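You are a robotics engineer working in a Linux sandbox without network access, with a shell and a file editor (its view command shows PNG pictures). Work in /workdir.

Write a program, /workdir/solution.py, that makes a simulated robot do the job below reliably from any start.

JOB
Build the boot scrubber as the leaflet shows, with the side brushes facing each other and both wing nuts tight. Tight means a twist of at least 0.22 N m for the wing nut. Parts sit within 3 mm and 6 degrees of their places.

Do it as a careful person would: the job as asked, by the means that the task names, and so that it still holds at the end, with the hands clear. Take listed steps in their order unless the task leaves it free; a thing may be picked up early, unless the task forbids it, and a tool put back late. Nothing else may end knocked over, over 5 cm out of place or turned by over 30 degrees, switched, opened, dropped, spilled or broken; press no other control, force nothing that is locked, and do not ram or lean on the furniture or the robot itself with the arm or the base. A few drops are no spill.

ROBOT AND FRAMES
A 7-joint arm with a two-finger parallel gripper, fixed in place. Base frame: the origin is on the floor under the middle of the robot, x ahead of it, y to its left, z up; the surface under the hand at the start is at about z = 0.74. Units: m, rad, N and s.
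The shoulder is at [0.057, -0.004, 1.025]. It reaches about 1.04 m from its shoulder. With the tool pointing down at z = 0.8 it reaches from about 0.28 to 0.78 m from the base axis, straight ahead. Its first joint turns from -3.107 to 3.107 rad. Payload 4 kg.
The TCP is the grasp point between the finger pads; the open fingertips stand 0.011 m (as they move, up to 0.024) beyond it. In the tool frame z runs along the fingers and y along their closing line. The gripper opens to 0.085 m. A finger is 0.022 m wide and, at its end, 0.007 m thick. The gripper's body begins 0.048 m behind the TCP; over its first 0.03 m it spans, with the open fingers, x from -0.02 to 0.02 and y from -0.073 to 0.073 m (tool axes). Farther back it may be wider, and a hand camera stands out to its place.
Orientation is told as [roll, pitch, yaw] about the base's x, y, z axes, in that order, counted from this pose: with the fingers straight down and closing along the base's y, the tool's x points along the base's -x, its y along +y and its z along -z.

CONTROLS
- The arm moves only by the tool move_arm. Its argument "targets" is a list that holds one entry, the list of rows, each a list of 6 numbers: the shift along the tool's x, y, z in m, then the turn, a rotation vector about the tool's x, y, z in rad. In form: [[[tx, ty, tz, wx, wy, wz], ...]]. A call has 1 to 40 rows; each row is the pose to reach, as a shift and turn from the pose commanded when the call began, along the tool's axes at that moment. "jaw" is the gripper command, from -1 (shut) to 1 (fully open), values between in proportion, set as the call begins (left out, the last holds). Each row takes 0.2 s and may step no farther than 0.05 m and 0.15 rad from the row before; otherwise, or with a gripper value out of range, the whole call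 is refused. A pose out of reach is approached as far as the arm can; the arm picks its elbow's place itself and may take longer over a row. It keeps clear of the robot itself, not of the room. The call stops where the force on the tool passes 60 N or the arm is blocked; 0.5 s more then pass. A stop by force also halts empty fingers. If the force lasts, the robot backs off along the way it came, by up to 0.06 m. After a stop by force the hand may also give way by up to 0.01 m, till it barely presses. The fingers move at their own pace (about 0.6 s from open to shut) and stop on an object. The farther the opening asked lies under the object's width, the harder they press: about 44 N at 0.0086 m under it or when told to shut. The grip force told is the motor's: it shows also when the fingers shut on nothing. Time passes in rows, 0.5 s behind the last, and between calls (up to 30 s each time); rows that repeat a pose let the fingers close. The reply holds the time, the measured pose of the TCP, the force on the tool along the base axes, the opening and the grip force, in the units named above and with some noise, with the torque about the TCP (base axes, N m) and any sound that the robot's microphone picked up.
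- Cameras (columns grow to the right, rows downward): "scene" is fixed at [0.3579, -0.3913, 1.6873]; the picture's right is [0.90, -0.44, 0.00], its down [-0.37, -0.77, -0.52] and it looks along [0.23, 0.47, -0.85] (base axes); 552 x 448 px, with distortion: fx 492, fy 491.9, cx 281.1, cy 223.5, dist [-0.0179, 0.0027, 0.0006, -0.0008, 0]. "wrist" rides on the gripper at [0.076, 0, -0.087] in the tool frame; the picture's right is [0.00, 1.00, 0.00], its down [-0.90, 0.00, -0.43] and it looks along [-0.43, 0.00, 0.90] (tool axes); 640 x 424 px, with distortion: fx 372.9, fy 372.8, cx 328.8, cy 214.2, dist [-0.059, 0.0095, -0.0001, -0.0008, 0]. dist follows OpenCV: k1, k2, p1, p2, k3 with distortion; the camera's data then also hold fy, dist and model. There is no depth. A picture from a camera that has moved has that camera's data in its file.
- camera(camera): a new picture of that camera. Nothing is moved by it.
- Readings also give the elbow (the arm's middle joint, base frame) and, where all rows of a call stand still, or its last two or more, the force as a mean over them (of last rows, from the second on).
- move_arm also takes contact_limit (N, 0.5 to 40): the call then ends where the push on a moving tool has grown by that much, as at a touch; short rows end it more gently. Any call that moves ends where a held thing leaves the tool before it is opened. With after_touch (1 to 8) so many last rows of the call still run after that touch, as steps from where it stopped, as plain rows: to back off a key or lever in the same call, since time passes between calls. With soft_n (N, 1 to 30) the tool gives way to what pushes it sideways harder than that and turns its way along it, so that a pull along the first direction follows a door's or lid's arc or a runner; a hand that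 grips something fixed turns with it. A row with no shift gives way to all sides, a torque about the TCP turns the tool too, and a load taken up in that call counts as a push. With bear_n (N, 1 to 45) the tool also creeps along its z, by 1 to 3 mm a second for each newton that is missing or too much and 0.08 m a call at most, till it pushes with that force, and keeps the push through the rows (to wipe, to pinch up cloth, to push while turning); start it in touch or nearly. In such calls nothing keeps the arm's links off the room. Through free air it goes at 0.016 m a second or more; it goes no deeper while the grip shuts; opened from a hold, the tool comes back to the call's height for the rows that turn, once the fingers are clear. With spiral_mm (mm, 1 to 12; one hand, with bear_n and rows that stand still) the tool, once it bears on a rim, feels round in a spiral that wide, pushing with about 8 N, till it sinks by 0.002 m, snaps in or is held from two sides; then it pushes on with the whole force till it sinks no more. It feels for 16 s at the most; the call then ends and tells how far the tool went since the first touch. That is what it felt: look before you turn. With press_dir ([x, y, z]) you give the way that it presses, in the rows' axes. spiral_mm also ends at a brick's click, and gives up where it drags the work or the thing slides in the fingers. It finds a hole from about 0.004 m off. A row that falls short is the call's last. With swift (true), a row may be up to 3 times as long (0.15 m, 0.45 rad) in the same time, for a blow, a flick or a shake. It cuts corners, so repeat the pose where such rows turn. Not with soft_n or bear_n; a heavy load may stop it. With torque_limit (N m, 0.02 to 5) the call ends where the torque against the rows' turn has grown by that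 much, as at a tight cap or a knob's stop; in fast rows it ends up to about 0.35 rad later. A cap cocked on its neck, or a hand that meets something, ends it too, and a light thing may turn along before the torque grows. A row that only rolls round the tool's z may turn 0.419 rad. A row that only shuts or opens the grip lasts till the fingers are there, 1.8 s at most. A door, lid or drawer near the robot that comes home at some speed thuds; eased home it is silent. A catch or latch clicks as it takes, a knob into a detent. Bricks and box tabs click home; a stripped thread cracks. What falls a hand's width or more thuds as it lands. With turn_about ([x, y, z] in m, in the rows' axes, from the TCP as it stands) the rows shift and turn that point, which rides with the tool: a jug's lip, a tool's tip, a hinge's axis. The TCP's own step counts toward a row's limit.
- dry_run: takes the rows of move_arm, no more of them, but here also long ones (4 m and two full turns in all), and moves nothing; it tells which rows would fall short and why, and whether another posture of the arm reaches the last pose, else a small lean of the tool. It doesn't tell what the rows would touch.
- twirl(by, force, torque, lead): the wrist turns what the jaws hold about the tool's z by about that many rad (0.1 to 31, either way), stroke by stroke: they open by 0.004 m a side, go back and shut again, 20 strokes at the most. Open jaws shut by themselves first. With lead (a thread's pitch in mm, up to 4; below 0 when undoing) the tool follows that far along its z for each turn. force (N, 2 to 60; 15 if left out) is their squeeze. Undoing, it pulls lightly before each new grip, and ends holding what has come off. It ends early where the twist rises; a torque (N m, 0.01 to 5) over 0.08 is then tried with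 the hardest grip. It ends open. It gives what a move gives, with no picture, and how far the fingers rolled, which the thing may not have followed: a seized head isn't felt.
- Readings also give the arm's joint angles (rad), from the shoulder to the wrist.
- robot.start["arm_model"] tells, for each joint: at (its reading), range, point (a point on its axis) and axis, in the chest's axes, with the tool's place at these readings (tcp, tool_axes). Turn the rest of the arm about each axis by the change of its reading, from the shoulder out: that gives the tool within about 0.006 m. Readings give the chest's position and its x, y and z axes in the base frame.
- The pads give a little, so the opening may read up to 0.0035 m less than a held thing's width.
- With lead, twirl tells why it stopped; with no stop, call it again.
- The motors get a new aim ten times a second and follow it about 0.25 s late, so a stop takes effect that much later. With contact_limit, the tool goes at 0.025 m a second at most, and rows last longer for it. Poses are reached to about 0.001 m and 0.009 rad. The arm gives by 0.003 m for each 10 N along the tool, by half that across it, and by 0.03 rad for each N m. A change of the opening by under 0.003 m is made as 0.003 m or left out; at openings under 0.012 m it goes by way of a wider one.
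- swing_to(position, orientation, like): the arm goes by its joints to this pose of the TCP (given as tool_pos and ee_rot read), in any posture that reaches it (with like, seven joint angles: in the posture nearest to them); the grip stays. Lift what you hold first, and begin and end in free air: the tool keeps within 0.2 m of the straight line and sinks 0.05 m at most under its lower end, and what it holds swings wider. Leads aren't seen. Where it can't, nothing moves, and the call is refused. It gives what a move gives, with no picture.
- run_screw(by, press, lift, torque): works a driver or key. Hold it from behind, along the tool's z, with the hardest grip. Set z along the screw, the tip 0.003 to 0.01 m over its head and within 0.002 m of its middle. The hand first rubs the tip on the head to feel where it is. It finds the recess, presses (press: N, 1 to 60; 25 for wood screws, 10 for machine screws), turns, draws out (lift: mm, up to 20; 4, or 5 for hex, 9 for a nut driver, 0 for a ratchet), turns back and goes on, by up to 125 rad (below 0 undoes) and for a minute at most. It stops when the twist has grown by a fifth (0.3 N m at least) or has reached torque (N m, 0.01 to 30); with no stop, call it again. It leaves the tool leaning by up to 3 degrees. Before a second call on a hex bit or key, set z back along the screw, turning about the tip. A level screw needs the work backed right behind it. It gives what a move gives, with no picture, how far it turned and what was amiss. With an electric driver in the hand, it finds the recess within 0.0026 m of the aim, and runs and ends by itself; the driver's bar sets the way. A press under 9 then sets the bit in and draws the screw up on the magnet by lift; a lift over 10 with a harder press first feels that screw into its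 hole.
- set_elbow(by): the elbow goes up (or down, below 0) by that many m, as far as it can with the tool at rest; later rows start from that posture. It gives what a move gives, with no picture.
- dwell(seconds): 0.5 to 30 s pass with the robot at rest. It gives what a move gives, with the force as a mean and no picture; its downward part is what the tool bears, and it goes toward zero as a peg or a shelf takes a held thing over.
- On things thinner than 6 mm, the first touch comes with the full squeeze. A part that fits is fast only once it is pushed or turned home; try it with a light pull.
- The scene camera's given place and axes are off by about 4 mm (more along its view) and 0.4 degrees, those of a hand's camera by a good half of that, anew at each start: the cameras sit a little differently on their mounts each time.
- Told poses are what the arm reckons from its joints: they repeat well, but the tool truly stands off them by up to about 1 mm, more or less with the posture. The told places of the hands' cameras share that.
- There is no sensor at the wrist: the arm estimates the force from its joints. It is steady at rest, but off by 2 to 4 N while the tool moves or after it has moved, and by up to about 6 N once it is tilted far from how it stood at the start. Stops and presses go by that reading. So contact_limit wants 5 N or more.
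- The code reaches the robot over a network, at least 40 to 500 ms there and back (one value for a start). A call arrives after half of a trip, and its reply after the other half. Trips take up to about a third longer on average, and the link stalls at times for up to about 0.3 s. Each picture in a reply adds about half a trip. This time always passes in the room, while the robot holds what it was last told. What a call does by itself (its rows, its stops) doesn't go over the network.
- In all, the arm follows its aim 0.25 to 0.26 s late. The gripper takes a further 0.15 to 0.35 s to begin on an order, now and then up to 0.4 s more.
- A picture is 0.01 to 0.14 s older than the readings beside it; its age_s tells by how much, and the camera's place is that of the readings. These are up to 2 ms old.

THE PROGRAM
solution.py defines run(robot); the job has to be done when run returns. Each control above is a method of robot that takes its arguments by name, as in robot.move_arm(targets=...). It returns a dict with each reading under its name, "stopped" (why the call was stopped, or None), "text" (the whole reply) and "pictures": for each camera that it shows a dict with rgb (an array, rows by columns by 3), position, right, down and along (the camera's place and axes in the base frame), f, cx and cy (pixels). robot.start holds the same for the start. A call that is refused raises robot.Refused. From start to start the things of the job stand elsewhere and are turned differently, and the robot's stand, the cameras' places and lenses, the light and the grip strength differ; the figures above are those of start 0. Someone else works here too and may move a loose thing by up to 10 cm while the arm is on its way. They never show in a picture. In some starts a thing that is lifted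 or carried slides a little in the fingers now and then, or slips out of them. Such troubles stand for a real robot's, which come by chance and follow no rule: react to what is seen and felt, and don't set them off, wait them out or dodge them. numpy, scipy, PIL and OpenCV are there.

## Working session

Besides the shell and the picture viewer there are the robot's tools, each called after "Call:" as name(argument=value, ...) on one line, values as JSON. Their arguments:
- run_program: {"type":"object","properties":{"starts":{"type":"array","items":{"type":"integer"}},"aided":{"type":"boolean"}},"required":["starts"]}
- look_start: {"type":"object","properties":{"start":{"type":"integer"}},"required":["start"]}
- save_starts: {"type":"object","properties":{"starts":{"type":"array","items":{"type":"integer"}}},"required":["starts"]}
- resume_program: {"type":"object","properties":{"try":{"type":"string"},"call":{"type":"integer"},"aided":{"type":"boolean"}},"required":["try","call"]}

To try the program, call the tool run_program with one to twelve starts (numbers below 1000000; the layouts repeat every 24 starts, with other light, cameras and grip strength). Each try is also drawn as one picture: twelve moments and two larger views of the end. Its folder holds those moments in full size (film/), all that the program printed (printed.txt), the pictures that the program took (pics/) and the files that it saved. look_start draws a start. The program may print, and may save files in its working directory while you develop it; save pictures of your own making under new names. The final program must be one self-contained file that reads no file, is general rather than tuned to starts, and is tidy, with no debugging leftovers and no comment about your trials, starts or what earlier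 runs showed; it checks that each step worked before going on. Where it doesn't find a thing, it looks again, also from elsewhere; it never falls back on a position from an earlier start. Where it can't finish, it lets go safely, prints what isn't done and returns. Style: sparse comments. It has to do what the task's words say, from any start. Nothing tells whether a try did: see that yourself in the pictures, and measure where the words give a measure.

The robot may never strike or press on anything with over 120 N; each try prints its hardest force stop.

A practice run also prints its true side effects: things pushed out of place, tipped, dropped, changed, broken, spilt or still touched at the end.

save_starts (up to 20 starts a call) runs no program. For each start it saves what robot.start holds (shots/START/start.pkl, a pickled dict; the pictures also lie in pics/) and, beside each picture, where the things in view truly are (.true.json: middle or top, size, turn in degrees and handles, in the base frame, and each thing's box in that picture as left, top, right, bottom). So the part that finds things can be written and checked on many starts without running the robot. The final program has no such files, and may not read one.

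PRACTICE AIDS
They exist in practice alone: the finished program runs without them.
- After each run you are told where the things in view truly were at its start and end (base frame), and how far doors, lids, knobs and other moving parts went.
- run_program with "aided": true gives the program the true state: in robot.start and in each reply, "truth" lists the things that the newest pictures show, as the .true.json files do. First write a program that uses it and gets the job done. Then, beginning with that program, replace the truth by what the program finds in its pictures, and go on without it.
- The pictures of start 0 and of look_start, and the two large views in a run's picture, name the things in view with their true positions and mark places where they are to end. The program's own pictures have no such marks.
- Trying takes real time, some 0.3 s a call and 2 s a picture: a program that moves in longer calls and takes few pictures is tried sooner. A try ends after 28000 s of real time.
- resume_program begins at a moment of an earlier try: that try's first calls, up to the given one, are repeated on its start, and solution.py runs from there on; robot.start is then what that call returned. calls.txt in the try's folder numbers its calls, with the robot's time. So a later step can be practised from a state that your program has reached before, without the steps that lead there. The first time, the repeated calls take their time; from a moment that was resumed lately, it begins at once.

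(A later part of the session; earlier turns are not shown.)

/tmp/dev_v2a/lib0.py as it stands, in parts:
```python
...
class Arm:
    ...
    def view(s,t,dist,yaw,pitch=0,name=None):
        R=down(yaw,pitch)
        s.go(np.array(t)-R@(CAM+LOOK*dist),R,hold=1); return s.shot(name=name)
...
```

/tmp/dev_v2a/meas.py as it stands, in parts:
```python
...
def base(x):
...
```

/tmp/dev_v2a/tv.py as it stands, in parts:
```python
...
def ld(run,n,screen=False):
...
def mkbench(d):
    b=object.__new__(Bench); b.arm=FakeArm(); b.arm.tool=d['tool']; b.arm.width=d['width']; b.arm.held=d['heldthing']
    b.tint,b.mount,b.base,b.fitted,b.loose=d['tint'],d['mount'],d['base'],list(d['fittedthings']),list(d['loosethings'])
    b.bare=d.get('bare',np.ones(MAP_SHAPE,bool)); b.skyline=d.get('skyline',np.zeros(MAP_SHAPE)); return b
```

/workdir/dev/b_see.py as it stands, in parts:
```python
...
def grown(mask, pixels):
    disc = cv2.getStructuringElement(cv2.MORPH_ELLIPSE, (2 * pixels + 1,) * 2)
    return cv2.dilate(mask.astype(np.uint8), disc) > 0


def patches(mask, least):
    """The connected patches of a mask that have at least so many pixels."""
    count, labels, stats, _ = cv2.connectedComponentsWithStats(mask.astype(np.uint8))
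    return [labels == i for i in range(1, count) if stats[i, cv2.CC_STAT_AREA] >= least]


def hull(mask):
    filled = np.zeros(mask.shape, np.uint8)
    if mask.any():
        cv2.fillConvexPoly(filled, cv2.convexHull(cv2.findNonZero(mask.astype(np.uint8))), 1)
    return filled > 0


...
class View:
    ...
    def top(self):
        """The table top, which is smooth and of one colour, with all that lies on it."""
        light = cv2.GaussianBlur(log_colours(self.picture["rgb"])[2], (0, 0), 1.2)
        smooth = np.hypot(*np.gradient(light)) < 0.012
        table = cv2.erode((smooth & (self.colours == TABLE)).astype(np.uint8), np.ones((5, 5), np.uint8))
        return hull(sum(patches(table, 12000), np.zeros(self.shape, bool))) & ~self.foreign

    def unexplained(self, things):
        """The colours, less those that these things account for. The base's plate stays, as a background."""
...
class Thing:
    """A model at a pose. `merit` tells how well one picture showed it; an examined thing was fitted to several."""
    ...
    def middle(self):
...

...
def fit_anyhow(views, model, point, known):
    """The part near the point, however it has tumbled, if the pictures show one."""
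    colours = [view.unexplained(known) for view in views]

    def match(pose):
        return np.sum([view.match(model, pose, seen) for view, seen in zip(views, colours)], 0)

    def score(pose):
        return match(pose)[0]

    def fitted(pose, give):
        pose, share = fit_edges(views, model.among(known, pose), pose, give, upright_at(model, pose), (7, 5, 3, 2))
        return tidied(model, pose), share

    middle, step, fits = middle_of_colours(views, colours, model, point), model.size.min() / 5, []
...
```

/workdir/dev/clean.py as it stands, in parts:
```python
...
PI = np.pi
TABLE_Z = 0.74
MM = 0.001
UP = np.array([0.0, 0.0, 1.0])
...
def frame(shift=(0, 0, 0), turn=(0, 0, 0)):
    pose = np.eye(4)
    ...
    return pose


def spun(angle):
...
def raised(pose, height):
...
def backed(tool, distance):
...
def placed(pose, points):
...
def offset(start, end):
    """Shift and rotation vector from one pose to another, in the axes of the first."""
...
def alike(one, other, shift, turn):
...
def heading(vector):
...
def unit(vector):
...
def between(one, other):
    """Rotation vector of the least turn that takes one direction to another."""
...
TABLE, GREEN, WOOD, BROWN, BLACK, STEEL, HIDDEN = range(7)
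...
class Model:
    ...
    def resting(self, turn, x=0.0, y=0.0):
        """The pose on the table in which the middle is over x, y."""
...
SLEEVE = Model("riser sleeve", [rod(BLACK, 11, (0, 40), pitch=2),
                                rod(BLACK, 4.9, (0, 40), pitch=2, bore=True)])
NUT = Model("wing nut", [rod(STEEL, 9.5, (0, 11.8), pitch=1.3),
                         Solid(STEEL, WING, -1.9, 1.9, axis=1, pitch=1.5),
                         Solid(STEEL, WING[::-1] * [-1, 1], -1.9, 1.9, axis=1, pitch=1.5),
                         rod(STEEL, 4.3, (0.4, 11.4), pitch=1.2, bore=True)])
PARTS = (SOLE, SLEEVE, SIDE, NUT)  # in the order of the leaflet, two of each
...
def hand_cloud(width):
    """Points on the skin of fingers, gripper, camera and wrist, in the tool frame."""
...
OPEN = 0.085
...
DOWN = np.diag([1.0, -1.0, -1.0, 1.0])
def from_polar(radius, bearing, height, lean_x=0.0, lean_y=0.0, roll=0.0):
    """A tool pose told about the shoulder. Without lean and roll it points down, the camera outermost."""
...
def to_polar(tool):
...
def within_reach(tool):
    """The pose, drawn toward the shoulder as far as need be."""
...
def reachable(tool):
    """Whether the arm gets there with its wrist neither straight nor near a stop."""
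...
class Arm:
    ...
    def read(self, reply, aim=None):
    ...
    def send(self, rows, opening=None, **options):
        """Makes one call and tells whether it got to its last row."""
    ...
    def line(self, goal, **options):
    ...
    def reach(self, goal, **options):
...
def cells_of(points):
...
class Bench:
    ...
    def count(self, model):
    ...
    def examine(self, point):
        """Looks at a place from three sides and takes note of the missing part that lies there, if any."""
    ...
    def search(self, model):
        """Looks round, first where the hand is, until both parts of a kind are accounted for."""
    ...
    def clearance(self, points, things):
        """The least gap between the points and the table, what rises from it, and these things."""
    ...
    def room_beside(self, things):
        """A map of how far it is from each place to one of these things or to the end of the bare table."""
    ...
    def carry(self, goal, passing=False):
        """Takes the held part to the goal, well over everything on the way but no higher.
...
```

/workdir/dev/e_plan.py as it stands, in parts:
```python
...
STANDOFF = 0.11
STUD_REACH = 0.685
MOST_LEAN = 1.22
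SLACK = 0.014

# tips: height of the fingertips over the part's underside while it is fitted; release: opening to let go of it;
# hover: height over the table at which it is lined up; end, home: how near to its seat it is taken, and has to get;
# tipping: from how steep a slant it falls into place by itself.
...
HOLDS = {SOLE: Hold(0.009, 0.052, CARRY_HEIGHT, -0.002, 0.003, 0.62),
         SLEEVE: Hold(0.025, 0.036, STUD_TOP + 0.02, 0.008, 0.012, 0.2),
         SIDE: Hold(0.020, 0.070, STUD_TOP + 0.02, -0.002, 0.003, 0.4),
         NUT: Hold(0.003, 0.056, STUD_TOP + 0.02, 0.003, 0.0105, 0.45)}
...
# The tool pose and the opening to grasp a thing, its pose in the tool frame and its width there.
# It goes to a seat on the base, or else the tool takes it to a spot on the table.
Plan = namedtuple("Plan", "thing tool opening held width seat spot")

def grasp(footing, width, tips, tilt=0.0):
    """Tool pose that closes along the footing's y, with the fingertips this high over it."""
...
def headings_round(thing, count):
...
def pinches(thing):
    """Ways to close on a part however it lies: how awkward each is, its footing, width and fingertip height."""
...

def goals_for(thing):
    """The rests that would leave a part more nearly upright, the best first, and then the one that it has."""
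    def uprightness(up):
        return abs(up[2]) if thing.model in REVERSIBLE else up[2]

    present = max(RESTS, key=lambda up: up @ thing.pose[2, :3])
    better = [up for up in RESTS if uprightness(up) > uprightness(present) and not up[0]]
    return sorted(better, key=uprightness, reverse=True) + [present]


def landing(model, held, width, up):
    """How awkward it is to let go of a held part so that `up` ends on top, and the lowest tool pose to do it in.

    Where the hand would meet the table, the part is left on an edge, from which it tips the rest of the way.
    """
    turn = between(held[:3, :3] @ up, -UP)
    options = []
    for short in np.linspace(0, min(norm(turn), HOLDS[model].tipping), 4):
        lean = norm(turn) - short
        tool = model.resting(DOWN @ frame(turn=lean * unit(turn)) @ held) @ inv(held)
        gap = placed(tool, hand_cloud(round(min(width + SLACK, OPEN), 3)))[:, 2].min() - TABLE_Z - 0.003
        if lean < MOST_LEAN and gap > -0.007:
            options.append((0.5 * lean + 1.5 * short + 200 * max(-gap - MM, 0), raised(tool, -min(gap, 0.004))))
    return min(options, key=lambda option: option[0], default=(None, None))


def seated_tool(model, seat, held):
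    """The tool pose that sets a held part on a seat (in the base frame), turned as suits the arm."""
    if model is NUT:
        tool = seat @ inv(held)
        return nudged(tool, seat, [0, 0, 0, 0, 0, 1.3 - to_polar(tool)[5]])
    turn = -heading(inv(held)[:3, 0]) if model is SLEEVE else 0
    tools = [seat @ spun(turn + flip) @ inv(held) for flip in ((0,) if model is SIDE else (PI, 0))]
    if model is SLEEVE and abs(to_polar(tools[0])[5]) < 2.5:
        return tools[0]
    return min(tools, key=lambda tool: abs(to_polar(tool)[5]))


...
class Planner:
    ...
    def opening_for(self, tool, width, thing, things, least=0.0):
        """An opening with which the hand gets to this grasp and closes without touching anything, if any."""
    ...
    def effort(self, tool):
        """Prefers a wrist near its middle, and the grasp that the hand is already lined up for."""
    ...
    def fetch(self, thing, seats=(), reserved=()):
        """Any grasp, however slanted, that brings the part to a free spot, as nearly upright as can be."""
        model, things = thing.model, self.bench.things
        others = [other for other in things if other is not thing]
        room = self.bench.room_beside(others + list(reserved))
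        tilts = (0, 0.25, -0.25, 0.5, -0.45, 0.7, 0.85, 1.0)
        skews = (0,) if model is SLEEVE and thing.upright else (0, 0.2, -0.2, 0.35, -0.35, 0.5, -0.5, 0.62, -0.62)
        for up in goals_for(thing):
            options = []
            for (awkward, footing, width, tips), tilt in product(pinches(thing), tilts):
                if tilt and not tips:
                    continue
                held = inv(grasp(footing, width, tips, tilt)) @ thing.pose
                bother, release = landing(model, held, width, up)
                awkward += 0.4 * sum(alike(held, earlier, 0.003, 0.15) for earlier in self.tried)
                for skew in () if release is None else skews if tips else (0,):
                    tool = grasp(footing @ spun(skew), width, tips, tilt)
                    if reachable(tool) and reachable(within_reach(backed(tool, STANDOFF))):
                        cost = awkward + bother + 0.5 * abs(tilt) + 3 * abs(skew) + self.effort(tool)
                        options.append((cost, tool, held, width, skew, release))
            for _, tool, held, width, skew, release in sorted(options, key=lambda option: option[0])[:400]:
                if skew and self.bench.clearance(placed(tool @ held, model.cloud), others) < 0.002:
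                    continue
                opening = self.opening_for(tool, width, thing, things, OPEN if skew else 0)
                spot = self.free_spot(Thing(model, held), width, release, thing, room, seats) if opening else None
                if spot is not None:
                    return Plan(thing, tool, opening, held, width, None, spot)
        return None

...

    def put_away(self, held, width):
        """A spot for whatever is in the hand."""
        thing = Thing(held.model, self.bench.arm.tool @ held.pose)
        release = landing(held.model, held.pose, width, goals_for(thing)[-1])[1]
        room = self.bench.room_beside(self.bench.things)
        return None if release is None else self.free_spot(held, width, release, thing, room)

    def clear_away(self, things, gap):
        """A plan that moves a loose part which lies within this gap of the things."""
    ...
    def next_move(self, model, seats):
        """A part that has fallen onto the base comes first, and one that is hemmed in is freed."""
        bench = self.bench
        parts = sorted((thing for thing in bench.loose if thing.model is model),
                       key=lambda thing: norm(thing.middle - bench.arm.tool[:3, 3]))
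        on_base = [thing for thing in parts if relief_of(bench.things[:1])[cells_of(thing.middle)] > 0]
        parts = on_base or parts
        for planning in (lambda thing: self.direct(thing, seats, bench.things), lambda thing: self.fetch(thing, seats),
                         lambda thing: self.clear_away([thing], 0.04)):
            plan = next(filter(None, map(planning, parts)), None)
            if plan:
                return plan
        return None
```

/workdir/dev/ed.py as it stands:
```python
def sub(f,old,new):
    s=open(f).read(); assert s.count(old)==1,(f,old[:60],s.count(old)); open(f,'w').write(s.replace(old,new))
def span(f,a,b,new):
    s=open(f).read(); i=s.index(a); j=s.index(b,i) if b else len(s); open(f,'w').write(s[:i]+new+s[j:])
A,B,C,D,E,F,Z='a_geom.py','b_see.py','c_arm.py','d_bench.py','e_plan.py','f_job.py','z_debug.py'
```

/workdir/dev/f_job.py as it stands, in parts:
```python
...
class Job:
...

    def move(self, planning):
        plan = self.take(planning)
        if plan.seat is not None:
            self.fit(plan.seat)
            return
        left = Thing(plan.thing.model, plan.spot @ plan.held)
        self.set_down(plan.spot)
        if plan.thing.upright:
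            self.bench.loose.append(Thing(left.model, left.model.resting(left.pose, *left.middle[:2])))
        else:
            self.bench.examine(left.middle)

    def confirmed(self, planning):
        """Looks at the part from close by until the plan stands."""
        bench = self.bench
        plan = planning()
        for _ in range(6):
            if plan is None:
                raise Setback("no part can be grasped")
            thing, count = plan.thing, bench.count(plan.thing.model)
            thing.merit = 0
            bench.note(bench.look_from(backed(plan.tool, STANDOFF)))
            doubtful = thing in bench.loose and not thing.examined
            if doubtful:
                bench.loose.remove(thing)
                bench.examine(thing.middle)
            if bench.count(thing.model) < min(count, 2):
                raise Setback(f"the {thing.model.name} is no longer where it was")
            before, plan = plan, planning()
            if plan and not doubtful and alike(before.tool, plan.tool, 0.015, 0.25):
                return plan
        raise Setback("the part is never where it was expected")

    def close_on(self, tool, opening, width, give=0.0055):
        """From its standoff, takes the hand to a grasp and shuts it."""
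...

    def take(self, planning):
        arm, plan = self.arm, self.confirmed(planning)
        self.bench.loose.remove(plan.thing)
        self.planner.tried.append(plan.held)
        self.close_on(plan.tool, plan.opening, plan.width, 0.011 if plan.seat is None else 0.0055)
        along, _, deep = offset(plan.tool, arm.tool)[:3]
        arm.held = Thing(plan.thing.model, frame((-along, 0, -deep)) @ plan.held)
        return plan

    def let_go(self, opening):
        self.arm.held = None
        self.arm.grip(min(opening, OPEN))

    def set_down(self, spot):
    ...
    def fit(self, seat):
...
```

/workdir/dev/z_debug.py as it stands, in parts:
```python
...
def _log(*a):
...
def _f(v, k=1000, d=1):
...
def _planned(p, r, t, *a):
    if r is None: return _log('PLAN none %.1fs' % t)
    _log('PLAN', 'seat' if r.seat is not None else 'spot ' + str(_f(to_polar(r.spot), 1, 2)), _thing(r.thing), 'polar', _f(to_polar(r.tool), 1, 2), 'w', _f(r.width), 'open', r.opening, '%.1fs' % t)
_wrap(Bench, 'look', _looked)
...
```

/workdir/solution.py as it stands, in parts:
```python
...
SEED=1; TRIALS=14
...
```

```bash
cd /workdir/dev; python3 - <<'E'
from ed import *
sub(B,'''        return hull(sum(patches(table, 12000), np.zeros(self.shape, bool))) & ~self.foreign
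''','''        bare, bay = sum(patches(table, 12000), np.zeros(self.shape, bool)), int(0.025 * self.scale)
        return hull(bare) & ~self.foreign | ~grown(~grown(bare, bay), bay)
''')
sub(B,'''    disc = cv2.getStructuringElement(cv2.MORPH_ELLIPSE, (2 * pixels + 1,) * 2)
    return cv2.dilate(mask.astype(np.uint8), disc) > 0
''','''    return cv2.distanceTransform((~mask.astype(bool)).astype(np.uint8), cv2.DIST_L2, 5) <= pixels + 0.4
''')
sub(B,'''    colours = [view.unexplained(known) for view in views]

''','''    colours = [view.unexplained(known) for view in views]
    if model is NUT:  # it is as pale as the leaflet
        colours = [np.where(view.foreign & ~view.top, HIDDEN, seen) for view, seen in zip(views, colours)]

''')
span(E,'def landing(','def seated_tool','''def landing(model, held, width, up):
    """How awkward it is to let go of a held part so that `up` ends on top, and the lowest tool pose to do it in.

    Where the hand would meet the table, the part is left on an edge, from which it tips the rest of the way.
    """
    turn = between(held[:3, :3] @ up, -UP)
    tipping = OFF_ITS_WINGS if model is NUT and up[1] else HOLDS[model].tipping
    press = -MM if model is NUT else 0.004
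    options = []
    for short in np.linspace(0, min(norm(turn), tipping), 4):
        lean = norm(turn) - short
        tool = model.resting(DOWN @ frame(turn=lean * unit(turn)) @ held) @ inv(held)
        gap = placed(tool, hand_cloud(round(min(width + SLACK, OPEN), 3)))[:, 2].min() - TABLE_Z - 0.003
        if lean < MOST_LEAN and gap > -0.007:
            options.append((0.5 * lean + 1.5 * short + 200 * max(-gap - MM, 0), raised(tool, -min(gap, press))))
    return min(options, key=lambda option: option[0], default=(None, None))


''')
sub(E,'''MOST_LEAN = 1.22
''','''MOST_LEAN = 1.22
TILTS = (0, 0.25, -0.25, 0.5, -0.45, 0.7, 0.85, 1.0)
SKEWS = (0, 0.2, -0.2, 0.35, -0.35, 0.5, -0.5, 0.62, -0.62)
OFF_ITS_WINGS = 1.15  # a nut that is upside down falls on its side from as far as this
''')
sub(E,'''# It goes to a seat on the base, or else the tool takes it to a spot on the table.
''','''# It goes to a seat on the base, or else the tool takes it to a spot on the table. With no width, it is dragged there.
''')
sub(E,'''def goals_for(thing):''','''def grasps(thing):
    """Each pinch at each tilt. A skewed grasp is easier to reach and turns the part as it closes."""
    round_about = thing.model is SLEEVE and thing.upright
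    for awkward, footing, width, tips in pinches(thing):
        for tilt in TILTS if tips else (0,):
            skews = SKEWS if tips and not round_about else (0,)
            tools = {skew: grasp(footing @ spun(skew), width, tips, tilt) for skew in skews}
            yield awkward + 0.5 * abs(tilt), tools, width


def approachable(tool):
    return reachable(tool) and reachable(within_reach(backed(tool, STANDOFF)))


def goals_for(thing):''')
span(E,"        tilts = (0, 0.25,","            for _, tool, held, width, skew, release in sorted",'''        for up in goals_for(thing):
            options = []
            for awkward, tools, width in grasps(thing):
                held = inv(tools[0]) @ thing.pose
                bother, release = landing(model, held, width, up)
                awkward += 0.4 * sum(alike(held, earlier, 0.003, 0.15) for earlier in self.tried)
                options += [(awkward + bother + 3 * abs(skew) + self.effort(tool), tool, held, width, skew, release)
                            for skew, tool in tools.items() if release is not None and approachable(tool)]
''')
sub(E,'''    def put_away(self''','''    def drag(self, thing):
        """For a part that cannot be pinched: shut fingertips press on its top and draw it to where it can be."""
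        bench, model = self.bench, thing.model
        others = [other for other in bench.things if other is not thing]
        points = placed(thing.pose, model.cloud)
        body = points[points[:, 2] > points[:, 2].min() + 0.006]
        top = points[norm(points[:, :2] - thing.middle[:2], axis=1) < max(model.size[1] / 2, 0.012) + 0.006, 2].max()
        least = min(bench.clearance(body, others), 0.004) - 0.002
        shifts = []
        for angle in heading(bench.base[:3, 0]) + np.arange(16) * PI / 8:
            for length in np.arange(1, 10) * 0.01:
                shift = length * spun(angle)[:3, 0]
                gap = bench.clearance(body + shift, others)
                if gap < least:
                    break
                if length > 0.015:
                    shifts.append((0.2 * length - min(gap, 0.03), shift))
        touches = [grasp(frame((*thing.middle[:2], top), (0, 0, angle)) @ frame((*aside, 0)), 0, 0, tilt)
                   for aside in ((0, 0), (0.007, 0), (-0.007, 0), (0, 0.006), (0, -0.006))
                   for tilt in TILTS[:6] for angle in headings_round(thing, 16)]

        def clear(tools):
            return all(bench.clearance(placed(tool, hand_cloud(0)), others) > 0.0015 for tool in tools)

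        touches = [tool for tool in touches
                   if approachable(tool) and clear(backed(tool, back) for back in (-0.002, 0.03, 0.07))]
        for _, shift in sorted(shifts, key=lambda shift: shift[0]) if touches else ():
            moved = Thing(model, frame(shift) @ thing.pose)
            if any(approachable(tools[0]) and self.opening_for(tools[0], width, moved, others + [moved])
                   for _, tools, width in grasps(moved)):
                for tool in touches:
                    way = [frame(share * shift) @ tool for share in np.linspace(0.125, 1, 8)]
                    if reachable(way[-1]) and clear(way):
                        return Plan(thing, tool, 0.0, inv(tool) @ thing.pose, 0.0, None, way[-1])
        return None

    def put_away(self''')
sub(E,'''                         lambda thing: self.clear_away([thing], 0.04)):''','''                         lambda thing: self.clear_away([thing], 0.04), self.drag):''')
span(F,"    def move(self, planning):","    def confirmed",'''    def move(self, planning):
        plan = self.confirmed(planning)
        self.bench.loose.remove(plan.thing)
        if not plan.width:
            self.drag(plan)
            return
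        self.take(plan)
        if plan.seat is not None:
            self.fit(plan.seat)
            return
        left = Thing(plan.thing.model, plan.spot @ plan.held)
        self.set_down(plan.spot)
        if plan.thing.upright:
            self.bench.loose.append(Thing(left.model, left.model.resting(left.pose, *left.middle[:2])))
        else:
            self.bench.examine(left.middle)

''')
span(F,"    def take(self, planning):","    def let_go",'''    def take(self, plan):
        arm = self.arm
        self.planner.tried.append(plan.held)
        self.close_on(plan.tool, plan.opening, plan.width, 0.011 if plan.seat is None else 0.0055)
        along, _, deep = offset(plan.tool, arm.tool)[:3]
        arm.held = Thing(plan.thing.model, frame((-along, 0, -deep)) @ plan.held)

    def drag(self, plan):
        arm, shift = self.arm, plan.spot[:3, 3] - plan.tool[:3, 3]
        arm.reach(within_reach(backed(plan.tool, STANDOFF - 0.04)), opening=0)
        arm.line(backed(plan.tool, -0.006), contact_limit=6)
        self.bench.measured = False
        arm.line(frame(shift) @ arm.aim, bear_n=7, press_dir=(-arm.aim[2, :3]).tolist(), contact_limit=15)
        arm.line(within_reach(backed(arm.aim, 0.07)))
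        self.bench.examine(plan.thing.middle + shift)

''')
E
cat > t15.py <<'E'
from tv import *
import re
for run in sys.argv[1:]:
    for l in open(f'/workdir/runs/{run}/log.txt'):
        m=re.search(r'look (\d+)',l)
        if m: k=int(m[1])
        m=re.search(r'EXAMINE (\[.*?\])',l)
        if m: p=np.array(eval(m[1]))/1e3
        if 'PLAN none' in l: break
    vs=[ld(run,n) for n in range(k-2,k+1)]; d=vs[-1][1]; vs=[v for v,_ in vs]
    b=mkbench(d); b.skyline=b.skyline.astype(float)
    t=max(filter(None,[fit_anyhow(vs,m,p,b.things) for m in PARTS if b.count(m)<2]),key=lambda t:t.merit); b.loose.append(t)
    t0=time.time(); pl=Planner(b).drag(t)
    print(run,t.model.name,np.round(placed(inv(b.base),t.middle),3),pl and (np.round(to_polar(pl.tool),2),np.round(b.base[:3,:3].T@(pl.spot-pl.tool)[:3,3],3)),'%.0fs'%(time.time()-t0))
E
python3 t15.py 017_start4 017_start9 017_start5 017_start1
```

```text
017_start4 riser sleeve [0.012 0.001 0.029] (array([0.59, 0.17, 0.81, 0.  , 0.  , 0.  ]), array([ 0.02, -0.  ,  0.  ])) 2s
017_start9 riser sleeve [-0.09  -0.018  0.032] (array([ 0.59,  0.47,  0.82,  0.1 , -0.23,  0.4 ]), array([ 0.  , -0.09,  0.  ])) 1s
017_start5 sole brush [ 0.069 -0.18   0.019] (array([ 0.77,  0.17,  0.8 , -0.1 , -0.23,  2.75]), array([0.019, 0.046, 0.   ])) 3s
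017_start1 wing nut [-0.119  0.078  0.011] (array([0.49, 0.44, 0.78, 0.  , 0.  , 1.57]), array([-0.014,  0.014,  0.   ])) 1s
```

```bash
cd /workdir/dev; python3 - <<'E'
from ed import *
sub(E,'''def approachable(tool):''','''def body_of(model, pose):
    """The points of a part but for those that it may rest on."""
    points = placed(pose, model.cloud)
    return points[points[:, 2] > points[:, 2].min() + 0.006]


def approachable(tool):''')
sub(E,"self.bench.clearance(placed(tool @ held, model.cloud), others) < 0.002","self.bench.clearance(body_of(model, tool @ held), others) < 0.002")
sub(E,'''        points = placed(thing.pose, model.cloud)
        body = points[points[:, 2] > points[:, 2].min() + 0.006]
        top = points[norm(points[:, :2] - thing.middle[:2], axis=1) < max(model.size[1] / 2, 0.012) + 0.006, 2].max()
''','''        body = body_of(model, thing.pose)
        top = body[norm(body[:, :2] - thing.middle[:2], axis=1) < model.size[1] / 2 + 0.012, 2].max()
''')
sub(E,"shifts.append((0.2 * length - min(gap, 0.03), shift))","shifts.append((0.2 * abs(length - 0.05) - gap, shift))")
sub(Z,"_log('PLAN', 'seat' if r.seat is not None else 'spot '","_log('PLAN', 'seat' if r.seat is not None else ('spot ' if r.width else 'spot DRAG ')")
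E
cat > z_awk.py <<'E'

# ==== development only: drops parts in awkward places
_RNG = {}
_fit = Job.fit
def _afit(j, seat):
    arm, b = j.arm, j.bench
    rng = _RNG.setdefault('r', np.random.default_rng(int(abs(arm.robot.start['tool_pos'][1]) * 1e4) + SEED))
    name = arm.held.model.name
    if _RNG.get(name, 0) < 1 and rng.random() < CHANCE[name[:2]]:
        _RNG[name] = _RNG.get(name, 0) + 1
        mode = rng.random()
        for _ in range(3000):
            if mode < 0.7: x, y, _z = placed(b.base, [rng.uniform(-.13, .13), rng.uniform(-.09, .09), 0])
            else:
                x, y = rng.uniform(.7, .9), rng.uniform(-.3, .5)
                if not 0.01 < b.room_beside([])[cells_of(np.array([x, y]))] < 0.035: continue
            p = to_polar(frame((x, y, .8))); p[4] = -max(0, (p[0] - .68) * 3) + rng.uniform(-.2, 0); p[3] = rng.uniform(-.3, .3); p[5] = rng.uniform(-2, 2)
            if reachable(raised(from_polar(*p), .04)) and reachable(raised(from_polar(*p), .12)): break
        b.carry(raised(from_polar(*p), .1), passing=True)
        _log('DROP', name, 'base' if mode < .7 else 'leaflet', _f(placed(inv(b.base), arm.tool[:3, 3]), 1000, 0))
        arm.send(np.zeros((3, 6)), arm.width + 0.02)
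    return _fit(j, seat)
Job.fit = _afit
E
cat > mk.sh <<'E'
#!/bin/bash
cd /workdir/dev
cat a_geom.py b_see.py c_arm.py d_bench.py e_plan.py f_job.py > clean.py
if [ "$1" = final ]; then grep -v 'DEBUG.append' clean.py > ../solution.py
elif [ "$1" = stress ]; then (cat clean.py z_debug.py; echo "SEED = ${2:-0}"; cat z_stress.py) > ../solution.py
elif [ "$1" = awk ]; then (cat clean.py z_debug.py; echo "SEED = ${2:-0}; CHANCE = ${3:-dict(so=.25, ri=.7, si=.25, wi=.7)}"; cat z_awk.py) > ../solution.py
else cat clean.py z_debug.py > ../solution.py; fi
python3 -c "
import ast;ast.parse(open('../solution.py').read())"
E
python3 t5.py | cut -c1-130 | awk '/\|/ || /None/'; ./mk.sh awk 1
```

```text
0 wing 0 None None [0.79 0.4  1.  ] None | wing [0.79 0.4  1.  ] 1392 d0.001
1 rise 77 [0 0 0] 103 [0.68 0.87 1.  ] 6071 | rise [0.69 0.88 1.  ] 6080 d0.001 | wing [0.77 0.41 1.  ] 1490 d0.095
2 sole 0 [0 0 1] 0 [0.61 0.77 1.  ] 26260 | sole [0.61 0.77 1.  ] 26260 d0.001
3 wing 90 [0 0 1] 93 [0.76 0.79 1.  ] 3570 | wing [0.76 0.79 1.  ] 3570 d0.001
4 rise 102 [0 0 0] 101 [0.73 0.92 1.  ] 6315 | rise [0.73 0.92 1.  ] 6297 d0.001 | wing [0.71 0.76 1.  ] 3512 d0.046
5 side 0 [-1  0  0] 180 [0.83 0.88 1.  ] 44729 | side [0.83 0.88 1.  ] 44642 d0.001 | rise [0.57 0.89 1.  ] 6003 d0.019
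6 rise 90 [0 0 1] 91 [0.89 0.88 1.  ] 5398 | rise [0.89 0.88 1.  ] 5397 d0.001
7 side 90 [ 0 -1  1] 90 [0.71 0.7  1.  ] 33657 | side [0.71 0.7  1.  ] 33657 d0.001 | rise [0.69 0.96 1.  ] 8634 d0.039
8 rise 90 [ 0 -1  1] 90 [0.93 0.89 1.  ] 5471 | rise [0.93 0.89 1.  ] 5484 d0.001
9 sole 95 [0 0 0] 95 [0.8  0.86 1.  ] 29906 | sole [0.8  0.86 1.  ] 29906 d0.000
10 side 0 [0 0 1] 180 [0.86 0.91 1.  ] 46615 | side [0.85 0.91 1.  ] 46599 d0.001 | rise [0.45 0.82 1.  ] 6568 d0.035
11 rise 104 [0 0 0] 104 [0.72 0.89 1.  ] 6147 | rise [0.72 0.88 1.  ] 6140 d0.001
12 side 0 [0 0 1] 0 [0.87 0.89 1.  ] 47423 | sole [0.41 0.71 1.  ] 28153 d0.009 | side [0.87 0.89 1.  ] 47423 d0.001 | rise [0.47 
13 wing 0 None None [0.75 0.42 0.98] None | wing [0.75 0.42 0.98] 1515 d0.001
14 rise 0 [-1  0 -1] 180 [0.92 0.85 1.  ] 4109 | rise [0.91 0.84 1.  ] 4098 d0.001
15 sole 180 [0 1 0] 179 [0.77 0.91 1.  ] 32898 | sole [0.77 0.91 1.  ] 32898 d0.001
16 side 0 [0 1 0] 0 [0.77 0.86 1.  ] 44413 | side [0.77 0.86 1.  ] 44413 d0.001 | rise [0.57 0.85 1.  ] 6065 d0.020
17 wing 180 None None [0.67 0.36 1.  ] None | wing [0.67 0.36 1.  ] 1222 d0.001
18 rise 90 [-1  0  0] 89 [0.83 0.87 1.  ] 5372 | rise [0.83 0.88 1.  ] 5371 d0.001
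19 wing 90 [-1  1  0] 92 [0.78 0.76 1.  ] 3052 | wing [0.78 0.76 1.  ] 3052 d0.001
20 rise 90 [-1  1  1] 91 [0.91 0.87 1.  ] 5397 | rise [0.91 0.87 1.  ] 5383 d0.002
21 sole 0 [ 1  0 -1] 5 [0.72 0.86 1.  ] 28064 | sole [0.72 0.86 1.  ] 28064 d0.001
22 side 0 [0 1 1] 0 [0.91 0.89 1.  ] 53521 | side [0.91 0.89 1.  ] 53521 d0.001
23 side 96 [1 0 2] 74 [0.52 0.82 1.  ] 43760 | sole [0.45 0.78 0.65] 20830 d0.138 | side [0.52 0.82 1.  ] 43760 d0.002 | rise [0.5
24 wing 0 None None [0.75 0.45 1.  ] None | wing [0.75 0.45 1.  ] 1502 d0.000
25 rise 90 [0 0 0] 91 [0.87 0.89 1.  ] 5406 | rise [0.87 0.89 1.  ] 5405 d0.000
26 sole 0 [  2  -1 -10] 0 [0.61 0.83 1.  ] 26304 | sole [0.61 0.83 1.  ] 26304 d0.010
27 side 0 [0 0 0] 0 [0.87 0.85 1.  ] 44378 | side [0.87 0.85 1.  ] 44378 d0.000 | rise [0.62 0.8  1.  ] 5763 d0.021
28 wing 90 [1 0 0] 92 [0.74 0.79 1.  ] 3601 | wing [0.74 0.79 1.  ] 3601 d0.001
29 rise 75 [0 0 0] 104 [0.73 0.94 1.  ] 6432 | rise [0.73 0.94 1.  ] 6435 d0.000 | wing [0.81 0.7  1.  ] 3001 d0.028
30 side 97 [0 1 0] 83 [0.78 0.72 0.98] 39788 | side [0.78 0.72 0.98] 39788 d0.001 | rise [0.7  0.92 0.98] 9413 d0.035 | wing [0.78
```

Call:
run_program(starts=[0,2,6,8,11,14,17,19,5,9], aided=true)

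```text
start 0: the program ran to its end; ended at 1005 s after 445 calls; force stops 0; side effects: none; picture: runs/019_start0/film.png
truly, at the start (base frame, m): scrubber base middle [0.569, 0.192, 0.795], turned 96.0 degrees; sole brush middle [0.642, 0.52, 0.759], turned 89.0 degrees; riser sleeve middle [0.604, 0.379, 0.76], turned 13.0 degrees; side brush middle [0.755, 0.423, 0.762], turned -19.0 degrees; sole brush middle [0.656, -0.026, 0.759], turned 1.0 degrees; riser sleeve middle [0.56, -0.042, 0.76], turned 61.0 degrees; side brush middle [0.684, -0.241, 0.762], turned 66.0 degrees; wing nut middle [0.778, 0.319, 0.751], turned -34.0 degrees; wing nut middle [0.736, 0.054, 0.751], turned -115.0 degrees
truly, at the end (base frame, m): scrubber base middle [0.569, 0.192, 0.795], turned 96.0 degrees; sole brush middle [0.609, 0.197, 0.771], turned 96.0 degrees; side brush middle [0.579, 0.113, 0.814], turned -84.0 degrees; sole brush middle [0.529, 0.188, 0.771], turned 96.0 degrees; side brush middle [0.561, 0.272, 0.814], turned 96.0 degrees; wing nut middle [0.56, 0.284, 0.848], turned 60.0 degrees; wing nut middle [0.579, 0.101, 0.848], turned -133.0 degrees
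setback: the sole brush slipped out of the fingers
setback: the fingers did not close on what they should have
setback: the sole brush slipped out of the fingers
setback: the sole brush slipped out of the fingers
setback: the riser sleeve slipped out of the fingers
setback: the hand met something on its way in
setback: the wing nut slipped out of the fingers
The boot scrubber is built and both wing nuts are tight.

start 2: the program ran to its end; ended at 818 s after 342 calls; force stops 0; side effects: none; picture: runs/019_start2/film.png
truly, at the start (base frame, m): scrubber base middle [0.501, 0.119, 0.795], turned -169.0 degrees; sole brush middle [0.739, 0.432, 0.759], turned 41.0 degrees; riser sleeve middle [0.678, 0.158, 0.76], turned 47.0 degrees; side brush middle [0.531, 0.415, 0.762], turned -49.0 degrees; sole brush middle [0.623, -0.044, 0.759], turned -10.0 degrees; riser sleeve middle [0.739, 0.176, 0.76], turned 65.0 degrees; side brush middle [0.51, -0.156, 0.762], turned -11.0 degrees; wing nut middle [0.689, 0.292, 0.751], turned -83.0 degrees; wing nut middle [0.724, -0.162, 0.751], turned 44.0 degrees
truly, at the end (base frame, m): scrubber base middle [0.501, 0.119, 0.795], turned -169.0 degrees; sole brush middle [0.509, 0.079, 0.771], turned 11.0 degrees; side brush middle [0.579, 0.134, 0.814], turned 11.0 degrees; sole brush middle [0.494, 0.158, 0.771], turned 11.0 degrees; side brush middle [0.423, 0.103, 0.814], turned -169.0 degrees; wing nut middle [0.597, -0.03, 0.749], turned -13.0 degrees; wing nut middle [0.591, 0.137, 0.848], turned 42.0 degrees
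setback: the sole brush slipped out of the fingers
setback: the riser sleeve slipped out of the fingers
setback: the wing nut slipped out of the fingers
setback: no part can be grasped
setback: no part can be grasped
setback: no part can be grasped
setback: no part can be grasped
setback: no part can be grasped
setback: no part can be grasped
setback: no part can be grasped
setback: no part can be grasped
setback: no part can be grasped
setback: no part can be grasped
setback: no part can be grasped
setback: no part can be grasped
setback: no part can be grasped
Not done, as no part can be grasped. Still to be fitted: wing nut.

start 6: the program ran to its end; ended at 948 s after 359 calls; force stops 0; side effects: none; picture: runs/019_start6/film.png
truly, at the start (base frame, m): scrubber base middle [0.497, 0.205, 0.795], turned 118.0 degrees; sole brush middle [0.573, 0.486, 0.759], turned -157.0 degrees; riser sleeve middle [0.645, 0.392, 0.76], turned -11.0 degrees; side brush middle [0.514, 0.388, 0.762], turned -89.0 degrees; sole brush middle [0.718, 0.042, 0.759], turned 22.0 degrees; riser sleeve middle [0.664, 0.203, 0.76], turned 19.0 degrees; side brush middle [0.478, -0.129, 0.762], turned -101.0 degrees; wing nut middle [0.698, 0.396, 0.751], turned -154.0 degrees; wing nut middle [0.763, 0.135, 0.751], turned 121.0 degrees
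truly, at the end (base frame, m): scrubber base middle [0.497, 0.205, 0.795], turned 118.0 degrees; sole brush middle [0.462, 0.186, 0.771], turned 118.0 degrees; side brush middle [0.46, 0.275, 0.814], turned 116.0 degrees; sole brush middle [0.533, 0.223, 0.771], turned -62.0 degrees; side brush middle [0.535, 0.134, 0.814], turned -62.0 degrees; wing nut middle [0.54, 0.124, 0.848], turned -142.0 degrees; wing nut middle [0.454, 0.286, 0.848], turned -122.0 degrees
setback: the riser sleeve slipped out of the fingers
setback: the wing nut slipped out of the fingers
setback: a sole brush has left its seat
Not done, as a sole brush has left its seat. Still to be fitted: sole brush.

start 8: the program ran to its end; ended at 940 s after 418 calls; force stops 0; side effects: none; picture: runs/019_start8/film.png
truly, at the start (base frame, m): scrubber base middle [0.645, 0.143, 0.795], turned -114.0 degrees; sole brush middle [0.669, 0.407, 0.759], turned 113.0 degrees; riser sleeve middle [0.601, 0.532, 0.76], turned 26.0 degrees; side brush middle [0.496, 0.522, 0.762], turned 97.0 degrees; sole brush middle [0.611, -0.258, 0.759], turned 31.0 degrees; riser sleeve middle [0.5, 0.085, 0.76], turned -124.0 degrees; side brush middle [0.646, -0.107, 0.762], turned -2.0 degrees; wing nut middle [0.364, 0.342, 0.751], turned -159.0 degrees; wing nut middle [0.484, 0.032, 0.751], turned -95.0 degrees
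truly, at the end (base frame, m): scrubber base middle [0.645, 0.143, 0.795], turned -114.0 degrees; sole brush middle [0.609, 0.159, 0.771], turned 66.0 degrees; side brush middle [0.612, 0.07, 0.814], turned -114.0 degrees; sole brush middle [0.681, 0.127, 0.771], turned 66.0 degrees; side brush middle [0.676, 0.216, 0.814], turned 65.0 degrees; wing nut middle [0.682, 0.227, 0.848], turned 55.0 degrees; wing nut middle [0.608, 0.059, 0.848], turned -141.0 degrees; leaflet middle [0.89, 0.148, 0.873], turned -91.0 degrees
setback: the sole brush slipped out of the fingers
setback: the sole brush slipped out of the fingers
setback: the riser sleeve slipped out of the fingers
setback: the side brush slipped out of the fingers
setback: the wing nut slipped out of the fingers
setback: the fingers did not close on what they should have
setback: a sole brush has left its seat
Not done, as a sole brush has left its seat. Still to be fitted: sole brush.

start 11: the program ran to its end; ended at 1697 s after 673 calls; force stops 0; side effects: none; picture: runs/019_start11/film.png
truly, at the start (base frame, m): scrubber base middle [0.649, 0.029, 0.795], turned -51.0 degrees; sole brush middle [0.645, 0.373, 0.759], turned 18.0 degrees; riser sleeve middle [0.601, 0.264, 0.76], turned 6.0 degrees; side brush middle [0.725, 0.487, 0.762], turned 99.0 degrees; sole brush middle [0.76, -0.161, 0.759], turned -15.0 degrees; riser sleeve middle [0.514, -0.152, 0.76], turned -12.0 degrees; side brush middle [0.714, -0.349, 0.762], turned -132.0 degrees; wing nut middle [0.466, 0.266, 0.751], turned -79.0 degrees; wing nut middle [0.589, -0.159, 0.751], turned 133.0 degrees
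truly, at the end (base frame, m): scrubber base middle [0.649, 0.029, 0.795], turned -51.0 degrees; sole brush middle [0.68, 0.054, 0.771], turned -51.0 degrees; riser sleeve middle [0.706, -0.042, 0.772], turned 94.0 degrees; side brush middle [0.598, 0.091, 0.814], turned 130.0 degrees; sole brush middle [0.618, 0.004, 0.771], turned -51.0 degrees; side brush middle [0.699, -0.033, 0.814], turned -51.0 degrees; wing nut middle [0.802, 0.089, 0.751], turned -167.0 degrees; wing nut middle [0.707, -0.042, 0.848], turned -152.0 degrees; leaflet middle [0.92, 0.166, 0.873], turned -93.0 degrees
setback: the sole brush slipped out of the fingers
setback: the sole brush slipped out of the fingers
setback: the riser sleeve slipped out of the fingers
setback: the side brush slipped out of the fingers
setback: the side brush slipped out of the fingers
setback: the wing nut slipped out of the fingers
setback: the wing nut is no longer where it was
setback: a wing nut is nowhere to be seen
setback: the wing nut is no longer where it was
setback: the wing nut is no longer where it was
setback: the wing nut is no longer where it was
setback: a wing nut is nowhere to be seen
setback: the wing nut is no longer where it was
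setback: the wing nut is no longer where it was
setback: the wing nut is no longer where it was
setback: the wing nut is no longer where it was
setback: the wing nut is no longer where it was
setback: the wing nut is no longer where it was
setback: the wing nut is no longer where it was
Not done, as the wing nut is no longer where it was. Still to be fitted: wing nut.

start 14: the program ran to its end; ended at 1317 s after 530 calls; force stops 0; side effects: none; picture: runs/019_start14/film.png
truly, at the start (base frame, m): scrubber base middle [0.557, 0.09, 0.795], turned 19.0 degrees; sole brush middle [0.878, 0.365, 0.759], turned -173.0 degrees; riser sleeve middle [0.726, 0.011, 0.76], turned -37.0 degrees; side brush middle [0.532, 0.327, 0.762], turned 152.0 degrees; sole brush middle [0.782, 0.167, 0.759], turned -78.0 degrees; riser sleeve middle [0.644, -0.143, 0.76], turned -149.0 degrees; side brush middle [0.7, -0.302, 0.762], turned -166.0 degrees; wing nut middle [0.709, 0.316, 0.751], turned 1.0 degrees; wing nut middle [0.735, -0.065, 0.751], turned 74.0 degrees
truly, at the end (base frame, m): scrubber base middle [0.557, 0.09, 0.795], turned 18.0 degrees; sole brush middle [0.57, 0.051, 0.771], turned 19.0 degrees; side brush middle [0.633, 0.116, 0.814], turned 18.0 degrees; sole brush middle [0.545, 0.128, 0.771], turned 18.0 degrees; side brush middle [0.481, 0.065, 0.814], turned -162.0 degrees; wing nut middle [0.47, 0.06, 0.848], turned 37.0 degrees; wing nut middle [0.644, 0.119, 0.848], turned 38.0 degrees
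setback: the sole brush slipped out of the fingers
setback: the sole brush slipped out of the fingers
setback: the fingers did not close on what they should have
setback: the riser sleeve slipped out of the fingers
setback: the side brush slipped out of the fingers
setback: the side brush slipped out of the fingers
setback: the side brush slipped out of the fingers
setback: the wing nut slipped out of the fingers
The boot scrubber is built and both wing nuts are tight.

start 17: the program ran to its end; ended at 1232 s after 513 calls; force stops 0; side effects: none; picture: runs/019_start17/film.png
truly, at the start (base frame, m): scrubber base middle [0.536, 0.046, 0.795], turned -168.0 degrees; sole brush middle [0.7, 0.312, 0.759], turned 60.0 degrees; riser sleeve middle [0.522, 0.216, 0.76], turned -81.0 degrees; side brush middle [0.434, 0.248, 0.762], turned 155.0 degrees; sole brush middle [0.538, -0.377, 0.759], turned -17.0 degrees; riser sleeve middle [0.74, 0.043, 0.76], turned -10.0 degrees; side brush middle [0.662, -0.134, 0.762], turned 146.0 degrees; wing nut middle [0.638, 0.501, 0.751], turned 56.0 degrees; wing nut middle [0.799, -0.236, 0.751], turned -90.0 degrees
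truly, at the end (base frame, m): scrubber base middle [0.536, 0.046, 0.795], turned -168.0 degrees; sole brush middle [0.528, 0.085, 0.771], turned 12.0 degrees; side brush middle [0.614, 0.063, 0.814], turned 12.0 degrees; sole brush middle [0.545, 0.007, 0.771], turned 13.0 degrees; side brush middle [0.458, 0.029, 0.814], turned -168.0 degrees; wing nut middle [0.446, 0.026, 0.848], turned 35.0 degrees; wing nut middle [0.626, 0.065, 0.848], turned 35.0 degrees; leaflet middle [0.891, 0.048, 0.873], turned -88.0 degrees
setback: the riser sleeve slipped out of the fingers
setback: the riser sleeve slipped out of the fingers
setback: the side brush slipped out of the fingers
setback: the side brush slipped out of the fingers
setback: the hand met something on its way in
setback: the hand met something on its way in
setback: the wing nut slipped out of the fingers
The boot scrubber is built and both wing nuts are tight.

start 19: the program ran to its end; ended at 2203 s after 927 calls; force stops 0; side effects: none; picture: runs/019_start19/film.png
truly, at the start (base frame, m): scrubber base middle [0.533, -0.039, 0.795], turned -179.0 degrees; sole brush middle [0.764, 0.33, 0.759], turned 166.0 degrees; riser sleeve middle [0.617, 0.185, 0.76], turned 84.0 degrees; side brush middle [0.568, 0.406, 0.762], turned 88.0 degrees; sole brush middle [0.743, 0.009, 0.759], turned -120.0 degrees; riser sleeve middle [0.738, 0.099, 0.76], turned 178.0 degrees; side brush middle [0.742, -0.144, 0.762], turned -90.0 degrees; wing nut middle [0.533, 0.251, 0.751], turned -105.0 degrees; wing nut middle [0.69, 0.154, 0.751], turned 33.0 degrees
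truly, at the end (base frame, m): scrubber base middle [0.533, -0.039, 0.795], turned -179.0 degrees; sole brush middle [0.533, -0.079, 0.771], turned -179.0 degrees; riser sleeve middle [0.441, -0.042, 0.772], turned -117.0 degrees; side brush middle [0.453, -0.042, 0.814], turned -179.0 degrees; sole brush middle [0.533, 0.001, 0.771], turned -178.0 degrees; riser sleeve middle [0.625, -0.037, 0.772], turned 180.0 degrees; side brush middle [0.614, -0.038, 0.814], turned 1.0 degrees; wing nut middle [0.573, -0.18, 0.749], turned 157.0 degrees; wing nut middle [0.625, -0.037, 0.848], turned 21.0 degrees
setback: the riser sleeve slipped out of the fingers
setback: the wing nut slipped out of the fingers
setback: the fingers did not close on what they should have
setback: a wing nut is nowhere to be seen
setback: a wing nut is nowhere to be seen
setback: a wing nut is nowhere to be seen
setback: a wing nut is nowhere to be seen
setback: a wing nut is nowhere to be seen
setback: a wing nut is nowhere to be seen
setback: a wing nut is nowhere to be seen
setback: a wing nut is nowhere to be seen
setback: a wing nut is nowhere to be seen
setback: a wing nut is nowhere to be seen
setback: a wing nut is nowhere to be seen
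setback: a wing nut is nowhere to be seen
Not done, as a wing nut is nowhere to be seen. Still to be fitted: wing nut.

start 5: the program ran to its end; ended at 1036 s after 455 calls; force stops 0; side effects: none; picture: runs/019_start5/film.png
truly, at the start (base frame, m): scrubber base middle [0.647, 0.062, 0.795], turned 89.0 degrees; sole brush middle [0.678, 0.367, 0.759], turned -40.0 degrees; riser sleeve middle [0.701, 0.239, 0.76], turned -112.0 degrees; side brush middle [0.519, 0.586, 0.762], turned -159.0 degrees; sole brush middle [0.777, 0.22, 0.759], turned 101.0 degrees; riser sleeve middle [0.54, 0.39, 0.76], turned 72.0 degrees; side brush middle [0.457, 0.077, 0.762], turned 28.0 degrees; wing nut middle [0.586, 0.343, 0.751], turned 174.0 degrees; wing nut middle [0.567, -0.11, 0.751], turned 149.0 degrees
truly, at the end (base frame, m): scrubber base middle [0.647, 0.062, 0.795], turned 88.0 degrees; sole brush middle [0.687, 0.061, 0.771], turned 89.0 degrees; side brush middle [0.645, -0.018, 0.814], turned -92.0 degrees; sole brush middle [0.607, 0.063, 0.771], turned 88.0 degrees; riser sleeve middle [0.649, 0.154, 0.772], turned -54.0 degrees; side brush middle [0.65, 0.142, 0.814], turned 88.0 degrees; wing nut middle [0.649, 0.154, 0.848], turned -131.0 degrees; wing nut middle [0.644, -0.03, 0.848], turned 43.0 degrees; leaflet middle [0.952, 0.209, 0.873], turned -92.0 degrees
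setback: the sole brush slipped out of the fingers
setback: the riser sleeve slipped out of the fingers
setback: the wing nut slipped out of the fingers
setback: the fingers did not close on what they should have
setback: the wing nut slipped out of the fingers
setback: the fingers did not close on what they should have
setback: the wing nut slipped out of the fingers
The boot scrubber is built and both wing nuts are tight.

start 9: the program ran to its end; ended at 874 s after 377 calls; force stops 0; side effects: none; picture: runs/019_start9/film.png
truly, at the start (base frame, m): scrubber base middle [0.62, 0.189, 0.795], turned -84.0 degrees; sole brush middle [0.812, 0.494, 0.759], turned 33.0 degrees; riser sleeve middle [0.487, 0.252, 0.76], turned 28.0 degrees; side brush middle [0.6, 0.577, 0.762], turned 65.0 degrees; sole brush middle [0.646, -0.094, 0.759], turned 83.0 degrees; riser sleeve middle [0.551, -0.001, 0.76], turned 94.0 degrees; side brush middle [0.442, 0.084, 0.762], turned -17.0 degrees; wing nut middle [0.544, 0.409, 0.751], turned 14.0 degrees; wing nut middle [0.42, 0.215, 0.751], turned -153.0 degrees
truly, at the end (base frame, m): scrubber base middle [0.619, 0.189, 0.795], turned -84.0 degrees; sole brush middle [0.66, 0.193, 0.771], turned 96.0 degrees; side brush middle [0.611, 0.269, 0.814], turned 96.0 degrees; sole brush middle [0.58, 0.185, 0.771], turned -84.0 degrees; riser sleeve middle [0.629, 0.098, 0.772], turned -168.0 degrees; side brush middle [0.627, 0.109, 0.814], turned -84.0 degrees; wing nut middle [0.61, 0.28, 0.848], turned 59.0 degrees; wing nut middle [0.629, 0.097, 0.848], turned -143.0 degrees; leaflet middle [0.837, 0.192, 0.873], turned -96.0 degrees
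setback: the riser sleeve slipped out of the fingers
setback: the side brush slipped out of the fingers
setback: the wing nut slipped out of the fingers
setback: the fingers did not close on what they should have
The boot scrubber is built and both wing nuts are tight.
```

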